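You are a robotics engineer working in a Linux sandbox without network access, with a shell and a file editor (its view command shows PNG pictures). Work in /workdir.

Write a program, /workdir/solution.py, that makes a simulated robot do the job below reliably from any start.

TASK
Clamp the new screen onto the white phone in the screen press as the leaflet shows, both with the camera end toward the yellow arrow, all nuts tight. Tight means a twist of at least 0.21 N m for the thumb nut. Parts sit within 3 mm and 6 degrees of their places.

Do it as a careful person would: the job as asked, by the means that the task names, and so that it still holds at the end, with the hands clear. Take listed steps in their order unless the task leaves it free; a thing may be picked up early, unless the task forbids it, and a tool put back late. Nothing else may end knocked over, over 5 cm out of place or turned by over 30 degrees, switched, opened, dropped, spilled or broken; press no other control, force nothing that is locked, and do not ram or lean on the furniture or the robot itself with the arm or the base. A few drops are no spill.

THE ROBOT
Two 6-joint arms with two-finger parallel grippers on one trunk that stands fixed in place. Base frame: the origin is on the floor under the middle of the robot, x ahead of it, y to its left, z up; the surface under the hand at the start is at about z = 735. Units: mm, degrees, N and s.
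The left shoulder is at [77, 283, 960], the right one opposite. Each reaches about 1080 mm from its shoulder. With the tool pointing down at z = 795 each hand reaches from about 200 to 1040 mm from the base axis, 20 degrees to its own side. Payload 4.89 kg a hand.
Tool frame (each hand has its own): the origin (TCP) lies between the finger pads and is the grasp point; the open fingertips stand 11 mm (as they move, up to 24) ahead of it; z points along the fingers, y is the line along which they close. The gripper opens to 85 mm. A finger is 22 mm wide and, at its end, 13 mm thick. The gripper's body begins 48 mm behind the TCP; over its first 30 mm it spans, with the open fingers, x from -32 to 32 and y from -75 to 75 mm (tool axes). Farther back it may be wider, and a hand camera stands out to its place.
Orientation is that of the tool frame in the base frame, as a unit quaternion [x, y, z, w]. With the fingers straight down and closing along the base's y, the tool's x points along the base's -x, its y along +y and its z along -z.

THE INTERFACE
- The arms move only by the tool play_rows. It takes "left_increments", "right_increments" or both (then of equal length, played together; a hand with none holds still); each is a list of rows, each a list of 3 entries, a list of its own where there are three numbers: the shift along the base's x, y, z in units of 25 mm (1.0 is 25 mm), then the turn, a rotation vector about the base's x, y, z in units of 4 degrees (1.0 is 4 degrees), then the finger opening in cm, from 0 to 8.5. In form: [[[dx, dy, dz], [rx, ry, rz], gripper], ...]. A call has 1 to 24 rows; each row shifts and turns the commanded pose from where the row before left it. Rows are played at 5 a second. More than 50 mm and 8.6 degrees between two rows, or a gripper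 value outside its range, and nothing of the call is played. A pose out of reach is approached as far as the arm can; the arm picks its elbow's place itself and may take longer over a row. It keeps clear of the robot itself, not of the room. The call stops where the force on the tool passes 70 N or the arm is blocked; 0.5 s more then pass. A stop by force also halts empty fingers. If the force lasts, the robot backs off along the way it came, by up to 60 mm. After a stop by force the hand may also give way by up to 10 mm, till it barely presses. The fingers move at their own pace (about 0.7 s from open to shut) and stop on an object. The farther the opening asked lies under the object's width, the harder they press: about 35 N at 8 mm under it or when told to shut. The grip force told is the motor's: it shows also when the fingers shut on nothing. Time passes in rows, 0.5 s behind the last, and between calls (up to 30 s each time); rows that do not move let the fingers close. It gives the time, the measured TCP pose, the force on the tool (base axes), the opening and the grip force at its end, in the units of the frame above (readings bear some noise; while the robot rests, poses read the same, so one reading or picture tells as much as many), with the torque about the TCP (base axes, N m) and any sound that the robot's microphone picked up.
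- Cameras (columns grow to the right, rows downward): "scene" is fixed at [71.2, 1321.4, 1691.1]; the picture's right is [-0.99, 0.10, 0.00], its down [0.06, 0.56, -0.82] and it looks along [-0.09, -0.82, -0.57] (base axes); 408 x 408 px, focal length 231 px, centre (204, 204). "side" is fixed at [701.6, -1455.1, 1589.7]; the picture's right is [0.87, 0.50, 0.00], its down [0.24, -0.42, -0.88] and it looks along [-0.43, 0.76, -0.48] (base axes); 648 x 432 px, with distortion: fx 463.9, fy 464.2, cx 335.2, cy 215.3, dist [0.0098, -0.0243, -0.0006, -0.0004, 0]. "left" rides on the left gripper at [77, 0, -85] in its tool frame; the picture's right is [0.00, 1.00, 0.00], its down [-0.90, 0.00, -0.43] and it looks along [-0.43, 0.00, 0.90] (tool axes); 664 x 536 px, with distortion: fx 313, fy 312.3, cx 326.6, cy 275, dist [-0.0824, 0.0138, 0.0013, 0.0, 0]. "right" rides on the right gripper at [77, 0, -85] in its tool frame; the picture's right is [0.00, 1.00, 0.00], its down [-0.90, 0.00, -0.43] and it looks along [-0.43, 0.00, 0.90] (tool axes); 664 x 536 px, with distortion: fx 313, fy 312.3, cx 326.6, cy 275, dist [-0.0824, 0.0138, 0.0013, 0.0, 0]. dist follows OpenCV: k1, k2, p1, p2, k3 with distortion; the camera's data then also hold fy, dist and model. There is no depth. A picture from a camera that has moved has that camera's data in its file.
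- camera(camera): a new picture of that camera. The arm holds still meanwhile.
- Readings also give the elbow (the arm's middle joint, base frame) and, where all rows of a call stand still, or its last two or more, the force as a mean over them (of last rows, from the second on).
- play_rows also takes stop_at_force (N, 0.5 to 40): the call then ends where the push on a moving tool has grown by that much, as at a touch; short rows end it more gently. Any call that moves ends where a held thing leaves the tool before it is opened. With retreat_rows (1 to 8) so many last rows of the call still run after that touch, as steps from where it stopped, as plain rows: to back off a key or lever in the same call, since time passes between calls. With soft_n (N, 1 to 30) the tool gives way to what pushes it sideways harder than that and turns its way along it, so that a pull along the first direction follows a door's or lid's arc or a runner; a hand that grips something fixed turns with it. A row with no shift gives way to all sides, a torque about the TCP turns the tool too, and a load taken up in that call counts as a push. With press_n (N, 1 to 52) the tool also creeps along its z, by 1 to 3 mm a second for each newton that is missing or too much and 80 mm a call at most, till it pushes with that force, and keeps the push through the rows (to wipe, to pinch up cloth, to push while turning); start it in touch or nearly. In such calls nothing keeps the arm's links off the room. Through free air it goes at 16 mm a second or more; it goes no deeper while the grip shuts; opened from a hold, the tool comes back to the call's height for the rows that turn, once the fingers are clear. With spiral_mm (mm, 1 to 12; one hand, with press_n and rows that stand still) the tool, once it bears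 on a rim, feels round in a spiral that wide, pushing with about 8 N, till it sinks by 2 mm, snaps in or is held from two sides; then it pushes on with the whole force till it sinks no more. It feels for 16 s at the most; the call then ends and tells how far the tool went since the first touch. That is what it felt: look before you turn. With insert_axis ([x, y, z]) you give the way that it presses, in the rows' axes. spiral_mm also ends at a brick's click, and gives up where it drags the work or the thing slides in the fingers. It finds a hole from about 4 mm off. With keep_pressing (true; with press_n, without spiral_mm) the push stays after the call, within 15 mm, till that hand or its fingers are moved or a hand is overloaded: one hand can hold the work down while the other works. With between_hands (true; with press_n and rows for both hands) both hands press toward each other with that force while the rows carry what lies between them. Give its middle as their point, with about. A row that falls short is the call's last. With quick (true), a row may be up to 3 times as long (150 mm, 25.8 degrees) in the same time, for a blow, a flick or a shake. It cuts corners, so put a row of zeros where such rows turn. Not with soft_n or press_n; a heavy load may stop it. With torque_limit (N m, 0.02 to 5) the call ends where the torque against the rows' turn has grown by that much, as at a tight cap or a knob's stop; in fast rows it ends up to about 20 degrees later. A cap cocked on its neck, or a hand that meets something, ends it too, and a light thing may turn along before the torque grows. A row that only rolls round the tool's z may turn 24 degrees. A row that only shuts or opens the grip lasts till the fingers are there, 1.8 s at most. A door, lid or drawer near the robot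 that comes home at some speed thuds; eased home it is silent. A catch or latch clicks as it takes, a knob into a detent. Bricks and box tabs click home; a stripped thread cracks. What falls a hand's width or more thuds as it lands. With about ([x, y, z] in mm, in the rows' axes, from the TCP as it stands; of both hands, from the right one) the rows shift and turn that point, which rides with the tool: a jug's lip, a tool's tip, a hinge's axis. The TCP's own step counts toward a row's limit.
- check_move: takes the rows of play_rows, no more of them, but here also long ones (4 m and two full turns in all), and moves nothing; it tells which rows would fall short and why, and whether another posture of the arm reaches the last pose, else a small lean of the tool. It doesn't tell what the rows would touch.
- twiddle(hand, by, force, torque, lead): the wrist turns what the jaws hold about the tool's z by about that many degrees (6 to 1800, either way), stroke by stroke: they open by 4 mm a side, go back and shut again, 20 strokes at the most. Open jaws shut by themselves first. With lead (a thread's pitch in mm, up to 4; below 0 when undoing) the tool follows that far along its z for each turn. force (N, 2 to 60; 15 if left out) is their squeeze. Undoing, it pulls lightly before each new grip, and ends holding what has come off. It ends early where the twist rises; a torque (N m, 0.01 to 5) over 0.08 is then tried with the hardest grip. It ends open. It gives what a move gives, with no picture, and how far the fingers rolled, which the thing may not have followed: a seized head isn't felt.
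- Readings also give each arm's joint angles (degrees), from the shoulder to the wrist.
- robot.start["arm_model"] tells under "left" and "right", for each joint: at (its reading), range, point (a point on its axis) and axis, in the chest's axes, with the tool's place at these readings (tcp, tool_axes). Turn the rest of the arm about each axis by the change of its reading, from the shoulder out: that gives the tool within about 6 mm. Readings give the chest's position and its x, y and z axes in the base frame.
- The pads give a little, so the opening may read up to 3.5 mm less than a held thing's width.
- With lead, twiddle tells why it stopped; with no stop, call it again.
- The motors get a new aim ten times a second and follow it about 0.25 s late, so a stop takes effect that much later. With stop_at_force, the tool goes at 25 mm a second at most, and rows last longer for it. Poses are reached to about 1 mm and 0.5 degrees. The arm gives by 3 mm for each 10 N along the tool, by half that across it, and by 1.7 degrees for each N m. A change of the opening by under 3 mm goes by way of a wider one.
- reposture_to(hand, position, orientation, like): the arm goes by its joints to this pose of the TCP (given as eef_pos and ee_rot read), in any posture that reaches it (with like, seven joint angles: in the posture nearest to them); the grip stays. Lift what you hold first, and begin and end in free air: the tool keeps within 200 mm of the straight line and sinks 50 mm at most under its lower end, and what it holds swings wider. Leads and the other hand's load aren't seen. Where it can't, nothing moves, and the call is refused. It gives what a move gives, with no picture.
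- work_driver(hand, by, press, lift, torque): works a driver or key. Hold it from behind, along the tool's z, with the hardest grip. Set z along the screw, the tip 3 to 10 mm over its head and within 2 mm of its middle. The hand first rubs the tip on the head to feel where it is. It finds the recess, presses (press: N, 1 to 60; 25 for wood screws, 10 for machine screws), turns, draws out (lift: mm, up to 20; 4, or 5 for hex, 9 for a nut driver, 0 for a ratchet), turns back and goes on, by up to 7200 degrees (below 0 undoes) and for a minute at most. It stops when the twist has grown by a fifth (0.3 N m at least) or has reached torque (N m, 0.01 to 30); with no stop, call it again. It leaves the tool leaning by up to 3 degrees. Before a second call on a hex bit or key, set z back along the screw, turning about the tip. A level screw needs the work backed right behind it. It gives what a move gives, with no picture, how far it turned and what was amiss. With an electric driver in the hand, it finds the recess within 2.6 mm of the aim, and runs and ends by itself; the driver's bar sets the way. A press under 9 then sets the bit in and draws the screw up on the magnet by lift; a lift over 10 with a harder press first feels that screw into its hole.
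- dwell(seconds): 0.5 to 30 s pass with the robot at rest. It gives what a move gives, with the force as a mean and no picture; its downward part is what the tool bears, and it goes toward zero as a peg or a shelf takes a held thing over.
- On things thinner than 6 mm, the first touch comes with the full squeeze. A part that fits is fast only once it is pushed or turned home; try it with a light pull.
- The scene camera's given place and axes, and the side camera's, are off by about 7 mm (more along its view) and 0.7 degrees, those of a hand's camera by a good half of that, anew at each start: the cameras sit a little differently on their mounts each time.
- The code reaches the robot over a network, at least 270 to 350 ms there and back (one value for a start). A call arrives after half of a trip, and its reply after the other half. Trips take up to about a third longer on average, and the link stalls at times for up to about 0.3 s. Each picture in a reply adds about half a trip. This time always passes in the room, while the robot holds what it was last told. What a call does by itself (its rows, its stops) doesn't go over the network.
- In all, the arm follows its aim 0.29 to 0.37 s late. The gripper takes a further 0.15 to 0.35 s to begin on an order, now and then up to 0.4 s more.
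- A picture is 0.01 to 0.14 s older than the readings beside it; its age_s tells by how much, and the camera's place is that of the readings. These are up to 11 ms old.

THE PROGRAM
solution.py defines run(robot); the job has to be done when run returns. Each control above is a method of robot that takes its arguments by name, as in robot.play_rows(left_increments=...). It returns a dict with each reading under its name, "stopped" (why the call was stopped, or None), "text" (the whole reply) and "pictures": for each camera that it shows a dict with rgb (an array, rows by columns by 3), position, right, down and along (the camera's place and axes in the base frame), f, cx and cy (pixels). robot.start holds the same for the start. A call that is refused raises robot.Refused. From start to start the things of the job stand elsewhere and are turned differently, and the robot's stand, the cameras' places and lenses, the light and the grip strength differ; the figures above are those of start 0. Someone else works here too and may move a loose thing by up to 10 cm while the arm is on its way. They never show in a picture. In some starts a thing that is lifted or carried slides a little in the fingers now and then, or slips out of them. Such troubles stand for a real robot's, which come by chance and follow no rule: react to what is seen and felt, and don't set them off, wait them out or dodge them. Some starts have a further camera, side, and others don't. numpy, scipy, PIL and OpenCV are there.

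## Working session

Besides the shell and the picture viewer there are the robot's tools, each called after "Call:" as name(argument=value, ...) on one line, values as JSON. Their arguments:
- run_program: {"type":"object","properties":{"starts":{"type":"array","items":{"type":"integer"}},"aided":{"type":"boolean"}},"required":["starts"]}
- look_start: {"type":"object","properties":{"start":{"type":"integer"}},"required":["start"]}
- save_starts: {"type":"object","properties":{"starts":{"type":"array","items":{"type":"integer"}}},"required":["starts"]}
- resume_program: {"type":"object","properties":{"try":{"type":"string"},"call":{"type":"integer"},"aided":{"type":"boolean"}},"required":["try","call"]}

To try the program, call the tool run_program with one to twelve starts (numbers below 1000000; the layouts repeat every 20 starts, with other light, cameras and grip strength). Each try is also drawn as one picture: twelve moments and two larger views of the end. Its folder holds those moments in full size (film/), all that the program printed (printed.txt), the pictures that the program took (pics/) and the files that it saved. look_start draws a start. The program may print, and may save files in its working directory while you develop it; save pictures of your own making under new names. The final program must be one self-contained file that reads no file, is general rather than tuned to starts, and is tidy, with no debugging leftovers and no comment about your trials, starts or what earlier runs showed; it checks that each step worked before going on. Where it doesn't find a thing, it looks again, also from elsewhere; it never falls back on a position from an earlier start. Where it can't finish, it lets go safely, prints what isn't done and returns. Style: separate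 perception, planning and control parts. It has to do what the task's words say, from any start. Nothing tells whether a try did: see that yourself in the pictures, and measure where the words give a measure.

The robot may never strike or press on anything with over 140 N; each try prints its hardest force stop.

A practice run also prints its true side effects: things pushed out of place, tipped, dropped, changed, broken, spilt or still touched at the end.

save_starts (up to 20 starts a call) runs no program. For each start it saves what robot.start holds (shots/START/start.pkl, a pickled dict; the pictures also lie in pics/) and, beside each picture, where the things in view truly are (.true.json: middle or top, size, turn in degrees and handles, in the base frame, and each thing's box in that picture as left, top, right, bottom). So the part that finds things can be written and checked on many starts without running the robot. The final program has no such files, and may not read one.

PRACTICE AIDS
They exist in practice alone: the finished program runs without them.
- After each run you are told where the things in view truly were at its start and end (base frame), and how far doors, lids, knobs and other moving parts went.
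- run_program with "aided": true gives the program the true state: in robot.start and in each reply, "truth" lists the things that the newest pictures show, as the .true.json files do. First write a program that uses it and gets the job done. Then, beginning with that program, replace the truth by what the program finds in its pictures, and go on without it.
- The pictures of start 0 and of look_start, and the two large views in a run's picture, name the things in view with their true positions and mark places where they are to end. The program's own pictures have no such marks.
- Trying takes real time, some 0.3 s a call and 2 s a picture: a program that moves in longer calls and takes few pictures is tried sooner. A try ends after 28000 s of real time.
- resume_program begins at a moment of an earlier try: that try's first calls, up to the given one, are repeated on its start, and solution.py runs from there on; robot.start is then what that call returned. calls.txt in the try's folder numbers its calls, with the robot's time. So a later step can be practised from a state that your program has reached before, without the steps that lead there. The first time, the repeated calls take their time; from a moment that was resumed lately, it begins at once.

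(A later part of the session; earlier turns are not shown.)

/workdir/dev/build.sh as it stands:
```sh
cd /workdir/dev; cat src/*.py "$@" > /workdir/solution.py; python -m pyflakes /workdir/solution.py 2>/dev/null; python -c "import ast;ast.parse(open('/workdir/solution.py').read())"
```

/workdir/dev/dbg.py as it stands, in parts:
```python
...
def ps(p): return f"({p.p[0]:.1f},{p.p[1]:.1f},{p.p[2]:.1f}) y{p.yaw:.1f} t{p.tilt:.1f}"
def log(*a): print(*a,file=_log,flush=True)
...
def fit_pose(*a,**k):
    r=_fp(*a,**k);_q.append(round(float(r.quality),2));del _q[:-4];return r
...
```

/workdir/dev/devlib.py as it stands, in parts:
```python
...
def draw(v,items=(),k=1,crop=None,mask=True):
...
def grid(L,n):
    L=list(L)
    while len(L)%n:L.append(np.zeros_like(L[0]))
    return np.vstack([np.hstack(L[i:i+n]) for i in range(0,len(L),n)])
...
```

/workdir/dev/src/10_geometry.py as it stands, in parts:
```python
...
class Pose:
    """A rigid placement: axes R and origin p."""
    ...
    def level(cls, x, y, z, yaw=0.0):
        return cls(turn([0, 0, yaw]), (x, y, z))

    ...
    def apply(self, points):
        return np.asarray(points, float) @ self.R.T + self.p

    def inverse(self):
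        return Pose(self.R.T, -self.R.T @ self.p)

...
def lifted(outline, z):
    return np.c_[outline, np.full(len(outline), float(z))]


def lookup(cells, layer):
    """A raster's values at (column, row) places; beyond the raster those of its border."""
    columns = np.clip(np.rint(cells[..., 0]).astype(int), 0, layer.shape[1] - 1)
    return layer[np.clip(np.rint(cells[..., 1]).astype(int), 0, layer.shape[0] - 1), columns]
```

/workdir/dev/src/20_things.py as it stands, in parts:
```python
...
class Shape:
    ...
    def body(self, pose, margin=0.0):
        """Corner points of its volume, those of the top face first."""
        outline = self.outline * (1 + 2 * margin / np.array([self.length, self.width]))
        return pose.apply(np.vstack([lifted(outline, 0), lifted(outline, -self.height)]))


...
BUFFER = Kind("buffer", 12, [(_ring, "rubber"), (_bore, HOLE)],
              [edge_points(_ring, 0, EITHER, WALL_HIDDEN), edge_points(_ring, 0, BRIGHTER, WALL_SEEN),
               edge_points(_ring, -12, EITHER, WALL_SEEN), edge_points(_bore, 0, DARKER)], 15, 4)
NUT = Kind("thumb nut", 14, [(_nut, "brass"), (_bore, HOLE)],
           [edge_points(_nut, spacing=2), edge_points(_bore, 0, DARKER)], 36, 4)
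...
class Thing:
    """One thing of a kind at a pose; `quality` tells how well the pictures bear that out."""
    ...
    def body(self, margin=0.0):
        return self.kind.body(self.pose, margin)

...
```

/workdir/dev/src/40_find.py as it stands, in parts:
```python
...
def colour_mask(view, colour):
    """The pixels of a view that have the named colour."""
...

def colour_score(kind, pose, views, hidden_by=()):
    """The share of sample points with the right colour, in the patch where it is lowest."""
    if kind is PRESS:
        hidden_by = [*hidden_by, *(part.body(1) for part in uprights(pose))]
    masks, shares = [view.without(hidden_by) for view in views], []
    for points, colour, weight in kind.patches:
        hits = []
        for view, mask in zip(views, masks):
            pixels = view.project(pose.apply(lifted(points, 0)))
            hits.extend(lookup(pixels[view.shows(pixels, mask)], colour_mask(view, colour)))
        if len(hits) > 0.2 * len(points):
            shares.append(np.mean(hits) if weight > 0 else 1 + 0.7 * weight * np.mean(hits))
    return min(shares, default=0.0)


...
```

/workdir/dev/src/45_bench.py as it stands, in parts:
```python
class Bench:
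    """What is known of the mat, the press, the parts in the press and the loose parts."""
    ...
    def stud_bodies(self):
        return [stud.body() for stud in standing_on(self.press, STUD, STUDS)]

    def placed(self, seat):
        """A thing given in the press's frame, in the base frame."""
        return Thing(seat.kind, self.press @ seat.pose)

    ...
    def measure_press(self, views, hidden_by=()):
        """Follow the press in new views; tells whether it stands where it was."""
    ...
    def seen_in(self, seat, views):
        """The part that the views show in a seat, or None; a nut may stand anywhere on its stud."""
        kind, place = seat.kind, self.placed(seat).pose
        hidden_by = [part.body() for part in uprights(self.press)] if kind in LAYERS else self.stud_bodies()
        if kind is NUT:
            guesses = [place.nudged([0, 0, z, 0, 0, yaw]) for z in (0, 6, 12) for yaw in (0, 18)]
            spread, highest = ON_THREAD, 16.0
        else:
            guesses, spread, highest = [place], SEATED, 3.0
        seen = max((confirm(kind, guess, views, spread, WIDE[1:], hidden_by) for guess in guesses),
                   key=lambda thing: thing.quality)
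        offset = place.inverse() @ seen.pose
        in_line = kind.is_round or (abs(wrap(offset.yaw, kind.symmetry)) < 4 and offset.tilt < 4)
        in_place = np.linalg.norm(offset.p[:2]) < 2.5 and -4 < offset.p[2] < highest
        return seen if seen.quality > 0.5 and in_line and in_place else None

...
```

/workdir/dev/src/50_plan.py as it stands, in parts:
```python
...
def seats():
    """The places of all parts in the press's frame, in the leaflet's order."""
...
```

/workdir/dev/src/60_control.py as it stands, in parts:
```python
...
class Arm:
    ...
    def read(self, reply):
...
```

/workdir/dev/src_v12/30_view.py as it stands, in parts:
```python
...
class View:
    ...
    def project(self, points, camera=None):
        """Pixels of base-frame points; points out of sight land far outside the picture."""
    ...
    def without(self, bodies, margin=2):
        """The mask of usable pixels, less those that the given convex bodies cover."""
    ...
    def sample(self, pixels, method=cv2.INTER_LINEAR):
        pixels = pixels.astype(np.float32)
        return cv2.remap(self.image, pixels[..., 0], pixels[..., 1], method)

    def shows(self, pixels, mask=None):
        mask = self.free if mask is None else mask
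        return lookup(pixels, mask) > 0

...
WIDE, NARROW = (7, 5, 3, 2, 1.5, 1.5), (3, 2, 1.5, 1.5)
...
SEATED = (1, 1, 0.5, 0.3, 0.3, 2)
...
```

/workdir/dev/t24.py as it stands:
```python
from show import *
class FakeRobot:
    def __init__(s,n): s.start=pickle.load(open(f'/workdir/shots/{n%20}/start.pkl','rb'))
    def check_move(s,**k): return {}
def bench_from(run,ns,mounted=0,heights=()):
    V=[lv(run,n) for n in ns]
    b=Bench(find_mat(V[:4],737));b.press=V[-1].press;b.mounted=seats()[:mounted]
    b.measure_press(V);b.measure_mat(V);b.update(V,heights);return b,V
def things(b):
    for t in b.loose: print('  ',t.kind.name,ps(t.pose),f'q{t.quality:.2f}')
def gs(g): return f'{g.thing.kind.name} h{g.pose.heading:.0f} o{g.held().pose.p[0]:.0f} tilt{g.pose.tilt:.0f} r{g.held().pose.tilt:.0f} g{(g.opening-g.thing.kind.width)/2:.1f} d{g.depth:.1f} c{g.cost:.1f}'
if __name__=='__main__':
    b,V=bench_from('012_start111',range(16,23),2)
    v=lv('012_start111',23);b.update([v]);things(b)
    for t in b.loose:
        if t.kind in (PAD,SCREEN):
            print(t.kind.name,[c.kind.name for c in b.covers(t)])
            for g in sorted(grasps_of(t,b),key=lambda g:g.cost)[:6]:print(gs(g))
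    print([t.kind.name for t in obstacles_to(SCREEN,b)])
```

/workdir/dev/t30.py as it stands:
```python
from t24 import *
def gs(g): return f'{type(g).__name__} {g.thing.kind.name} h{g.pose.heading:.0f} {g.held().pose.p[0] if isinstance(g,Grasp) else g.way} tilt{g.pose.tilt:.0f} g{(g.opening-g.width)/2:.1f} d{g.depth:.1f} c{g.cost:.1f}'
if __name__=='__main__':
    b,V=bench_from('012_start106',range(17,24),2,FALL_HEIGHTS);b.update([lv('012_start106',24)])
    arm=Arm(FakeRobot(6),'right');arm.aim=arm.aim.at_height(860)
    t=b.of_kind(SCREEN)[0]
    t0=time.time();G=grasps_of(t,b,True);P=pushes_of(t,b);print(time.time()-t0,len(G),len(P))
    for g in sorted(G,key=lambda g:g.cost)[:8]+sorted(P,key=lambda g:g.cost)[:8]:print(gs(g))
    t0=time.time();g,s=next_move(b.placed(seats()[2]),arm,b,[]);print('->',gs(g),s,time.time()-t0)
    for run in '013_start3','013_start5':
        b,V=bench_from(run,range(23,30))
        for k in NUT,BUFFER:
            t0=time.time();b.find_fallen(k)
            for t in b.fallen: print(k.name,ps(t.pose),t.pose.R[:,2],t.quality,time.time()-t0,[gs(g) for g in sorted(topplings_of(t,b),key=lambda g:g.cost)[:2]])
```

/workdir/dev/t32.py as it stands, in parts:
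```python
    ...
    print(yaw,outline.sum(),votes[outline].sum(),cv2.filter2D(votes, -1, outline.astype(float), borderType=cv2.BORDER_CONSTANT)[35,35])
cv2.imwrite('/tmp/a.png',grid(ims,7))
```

```bash
cd /workdir/dev; cat > t35.py <<'E'
from t30 import *
ims=[]
for run,n in ('012_start103',53),('012_start103',64),('012_start103',77),('014_start3',40):
    v=lv(run,n);b=Bench(Pose.level(450,0,737));b.press=v.press
    S=seats();best=min(S[7:11],key=lambda s:np.linalg.norm((b.placed(s).pose.p-v.tool.p)[:2]))
    b.mounted=S[:S.index(best)]
    ok=b.measure_press([v],[b.placed(best).body(.5)])
    pl=b.placed(best).pose
    f=fit_pose(BUFFER,pl,[v],SEATED,WIDE[1:],b.stud_bodies())
    out=[]
    m=v.without(b.stud_bodies())
    for pts,c,w in BUFFER.patches:
        px=v.project(f.pose.apply(lifted(pts,0)));s=v.shows(px,m);out.append((c,w,round(s.mean(),2),round(lookup(px[s],colour_mask(v,c)).mean(),2) if s.any() else None))
    print(run,n,ok,f.quality,ps(pl.inverse()@f.pose),out,b.seen_in(best,[v]))
    c=v.project(pl.p[None])[0]
    ims.append(draw(v,[(BUFFER,f.pose)],k=5,crop=(int(c[0])-50,int(c[1])-50,int(c[0])+50,int(c[1])+50),mask=False))
    print(v.sample(v.project(f.pose.apply(lifted(BUFFER.patches[0][0],0)))[None])[0].mean(0))
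cv2.imwrite('/tmp/a.png',grid(ims,2))
E
python t35.py
```

```text
012_start103 53 True 0.45454545454545453 (-0.3,-0.5,-0.0) yaw 0.0 tilt 0.0 [('rubber', 1.0, np.float64(0.42), np.float64(1.0)), ('rubber', -1.0, np.float64(0.0), None), ('rubber', -0.4, np.float64(0.88), np.float64(0.34))] None
[89.08 93.1  98.64]
012_start103 64 True 0.6 (-0.7,0.3,-0.1) yaw 0.0 tilt 0.0 [('rubber', 1.0, np.float64(0.43), np.float64(0.35)), ('rubber', -1.0, np.float64(0.0), None), ('rubber', -0.4, np.float64(0.9), np.float64(0.24))] None
[65.9  68.97 74.35]
012_start103 77 True 0.3684210526315789 (0.2,0.3,-0.0) yaw 0.0 tilt 0.0 [('rubber', 1.0, np.float64(0.45), np.float64(0.78)), ('rubber', -1.0, np.float64(0.0), None), ('rubber', -0.4, np.float64(0.88), np.float64(0.3))] None
[77.71 80.54 86.  ]
014_start3 40 True 0.8 (0.5,0.1,-0.1) yaw 0.0 tilt 0.0 [('rubber', 1.0, np.float64(0.38), np.float64(0.35)), ('rubber', -1.0, np.float64(0.0), None), ('rubber', -0.4, np.float64(0.92), np.float64(0.24))] None
[75.63 75.78 78.04]
```

View /tmp/a.png

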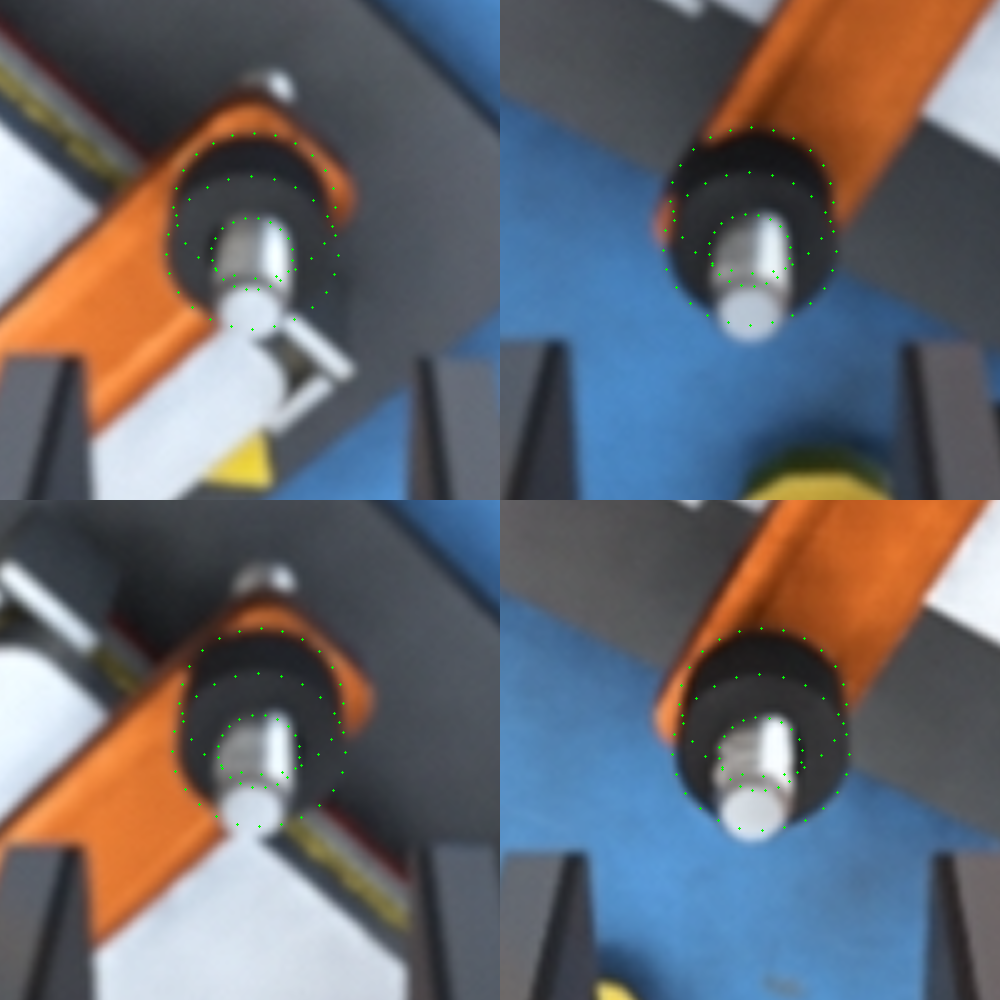

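```bash
cd /workdir/dev; python - <<'E'
def sub(f,a,b,n=1):
    s=open(f).read();assert s.count(a)>=1,(f,a);s=s.replace(a,b);open(f,'w').write(s)
sub('src/40_find.py','''def colour_score(kind, pose, views, hidden_by=()):''','''def colour_share(colour, points, views, masks):
    """The share of the points that the views show in a colour; None if too few of them are in sight."""
    hits = []
    for view, mask in zip(views, masks):
        pixels = view.project(points)
        hits.extend(lookup(pixels[view.shows(pixels, mask)], colour_mask(view, colour)))
    return np.mean(hits) if len(hits) > 0.2 * len(points) else None


def colour_score(kind, pose, views, hidden_by=()):''')
sub('src/40_find.py','''        hits = []
        for view, mask in zip(views, masks):
            pixels = view.project(pose.apply(lifted(points, 0)))
            hits.extend(lookup(pixels[view.shows(pixels, mask)], colour_mask(view, colour)))
        if len(hits) > 0.2 * len(points):
            shares.append(np.mean(hits) if weight > 0 else 1 + 0.7 * weight * np.mean(hits))
''','''        share = colour_share(colour, pose.apply(lifted(points, 0)), views, masks)
        if share is not None:
            shares.append(share if weight > 0 else 1 + 0.7 * weight * share)
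''')
E
cat > t36.py <<'E'
from t30 import *
import re
S=seats();pos=[];neg=[]
for d in sorted(glob.glob('/workdir/runs/01[24]_start*')):
    run=d.split('/')[-1];cur=None;k=-1
    for l in open(d+'/log.txt'):
        if l.startswith('=='):
            cur=l
            if 'fit_part buffer' in l:k+=1
        m=re.match(r'  seat pic(\d+)',l) or re.match(r'!! SETBACK #\d+ pic(\d+).*not seen in its place',l)
        if m and cur and 'fit_part buffer' in cur:
            v=lv(run,int(m[1]));b=Bench(Pose.level(450,0,737));b.press=v.press;b.mounted=S[:7+k];b.measure_press([v],[b.placed(S[7+k]).body(.5)])
            for j in range(4):
                pl=b.placed(S[7+j]).pose
                foot=pl.apply(lifted(BUFFER.patches[0][0],-12));mk=[v.without(b.stud_bodies())]
                r=[colour_share(c,foot,[v],mk) for c in ('glass','orange')]
                if r[0] is not None:(pos if j<=k else neg).append((*r,run,m[1],j==k))
                elif j==k: print('unseen',run,m[1])
print(len(pos),len(neg))
print(sorted(pos)[:8]);print(sorted(neg)[-8:])
E
python t36.py
```

```text
79 44
[(np.float64(0.6666666666666666), np.float64(0.0), '014_start3', '54', False), (np.float64(0.7391304347826086), np.float64(0.0), '012_start103', '77', False), (np.float64(0.7619047619047619), np.float64(0.0), '012_start100', '49', False), (np.float64(0.7647058823529411), np.float64(0.0), '012_start107', '54', False), (np.float64(0.8), np.float64(0.0), '014_start3', '50', True), (np.float64(0.8076923076923077), np.float64(0.0), '012_start107', '51', True), (np.float64(0.8260869565217391), np.float64(0.0), '012_start109', '55', False), (np.float64(0.8461538461538461), np.float64(0.0), '012_start100', '52', False)]
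[(np.float64(0.0), np.float64(1.0), '012_start110', '61', False), (np.float64(0.0), np.float64(1.0), '012_start110', '61', False), (np.float64(0.0), np.float64(1.0), '012_start110', '64', False), (np.float64(0.0), np.float64(1.0), '012_start110', '67', False), (np.float64(0.0), np.float64(1.0), '014_start3', '37', False), (np.float64(0.0), np.float64(1.0), '014_start3', '37', False), (np.float64(0.0), np.float64(1.0), '014_start3', '40', False), (np.float64(0.0), np.float64(1.0), '014_start3', '50', False)]
```

```bash
cd /workdir/dev; sed -i 's/"glass"/"dark"/g' src/*.py; python - <<'E'
def sub(f,a,b,n=1):
    s=open(f).read();assert s.count(a)>=1,(f,a);s=s.replace(a,b);open(f,'w').write(s)
sub('src/45_bench.py','''        if kind is NUT:
            guesses =''','''        if kind is BUFFER:      # black on dark grey, it shows best by hiding the bar under it
            foot = place.apply(lifted(kind.patches[0][0], -kind.height))
            hidden = colour_share("dark", foot, views, [view.without(hidden_by) for view in views]) or 0.0
            return Thing(kind, place, hidden) if hidden > 0.6 else None
        if kind is NUT:
            guesses =''')
E
grep -n '"dark"' src/*.py; bash build.sh dbg.py
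```

```text
src/20_things.py:103:SCREEN = Kind("screen", 2, [(_slab, "pale"), (_glass, "dark")],
src/40_find.py:47:    "dark": [(*ANY_HUE, 0, 0.4, 0, 0.8)]}
src/45_bench.py:142:                if thing.quality > 0.55 and (top_view.share("dark").mean() > 0.5) == (kind is BUFFER):
src/45_bench.py:195:            hidden = colour_share("dark", foot, views, [view.without(hidden_by) for view in views]) or 0.0
```

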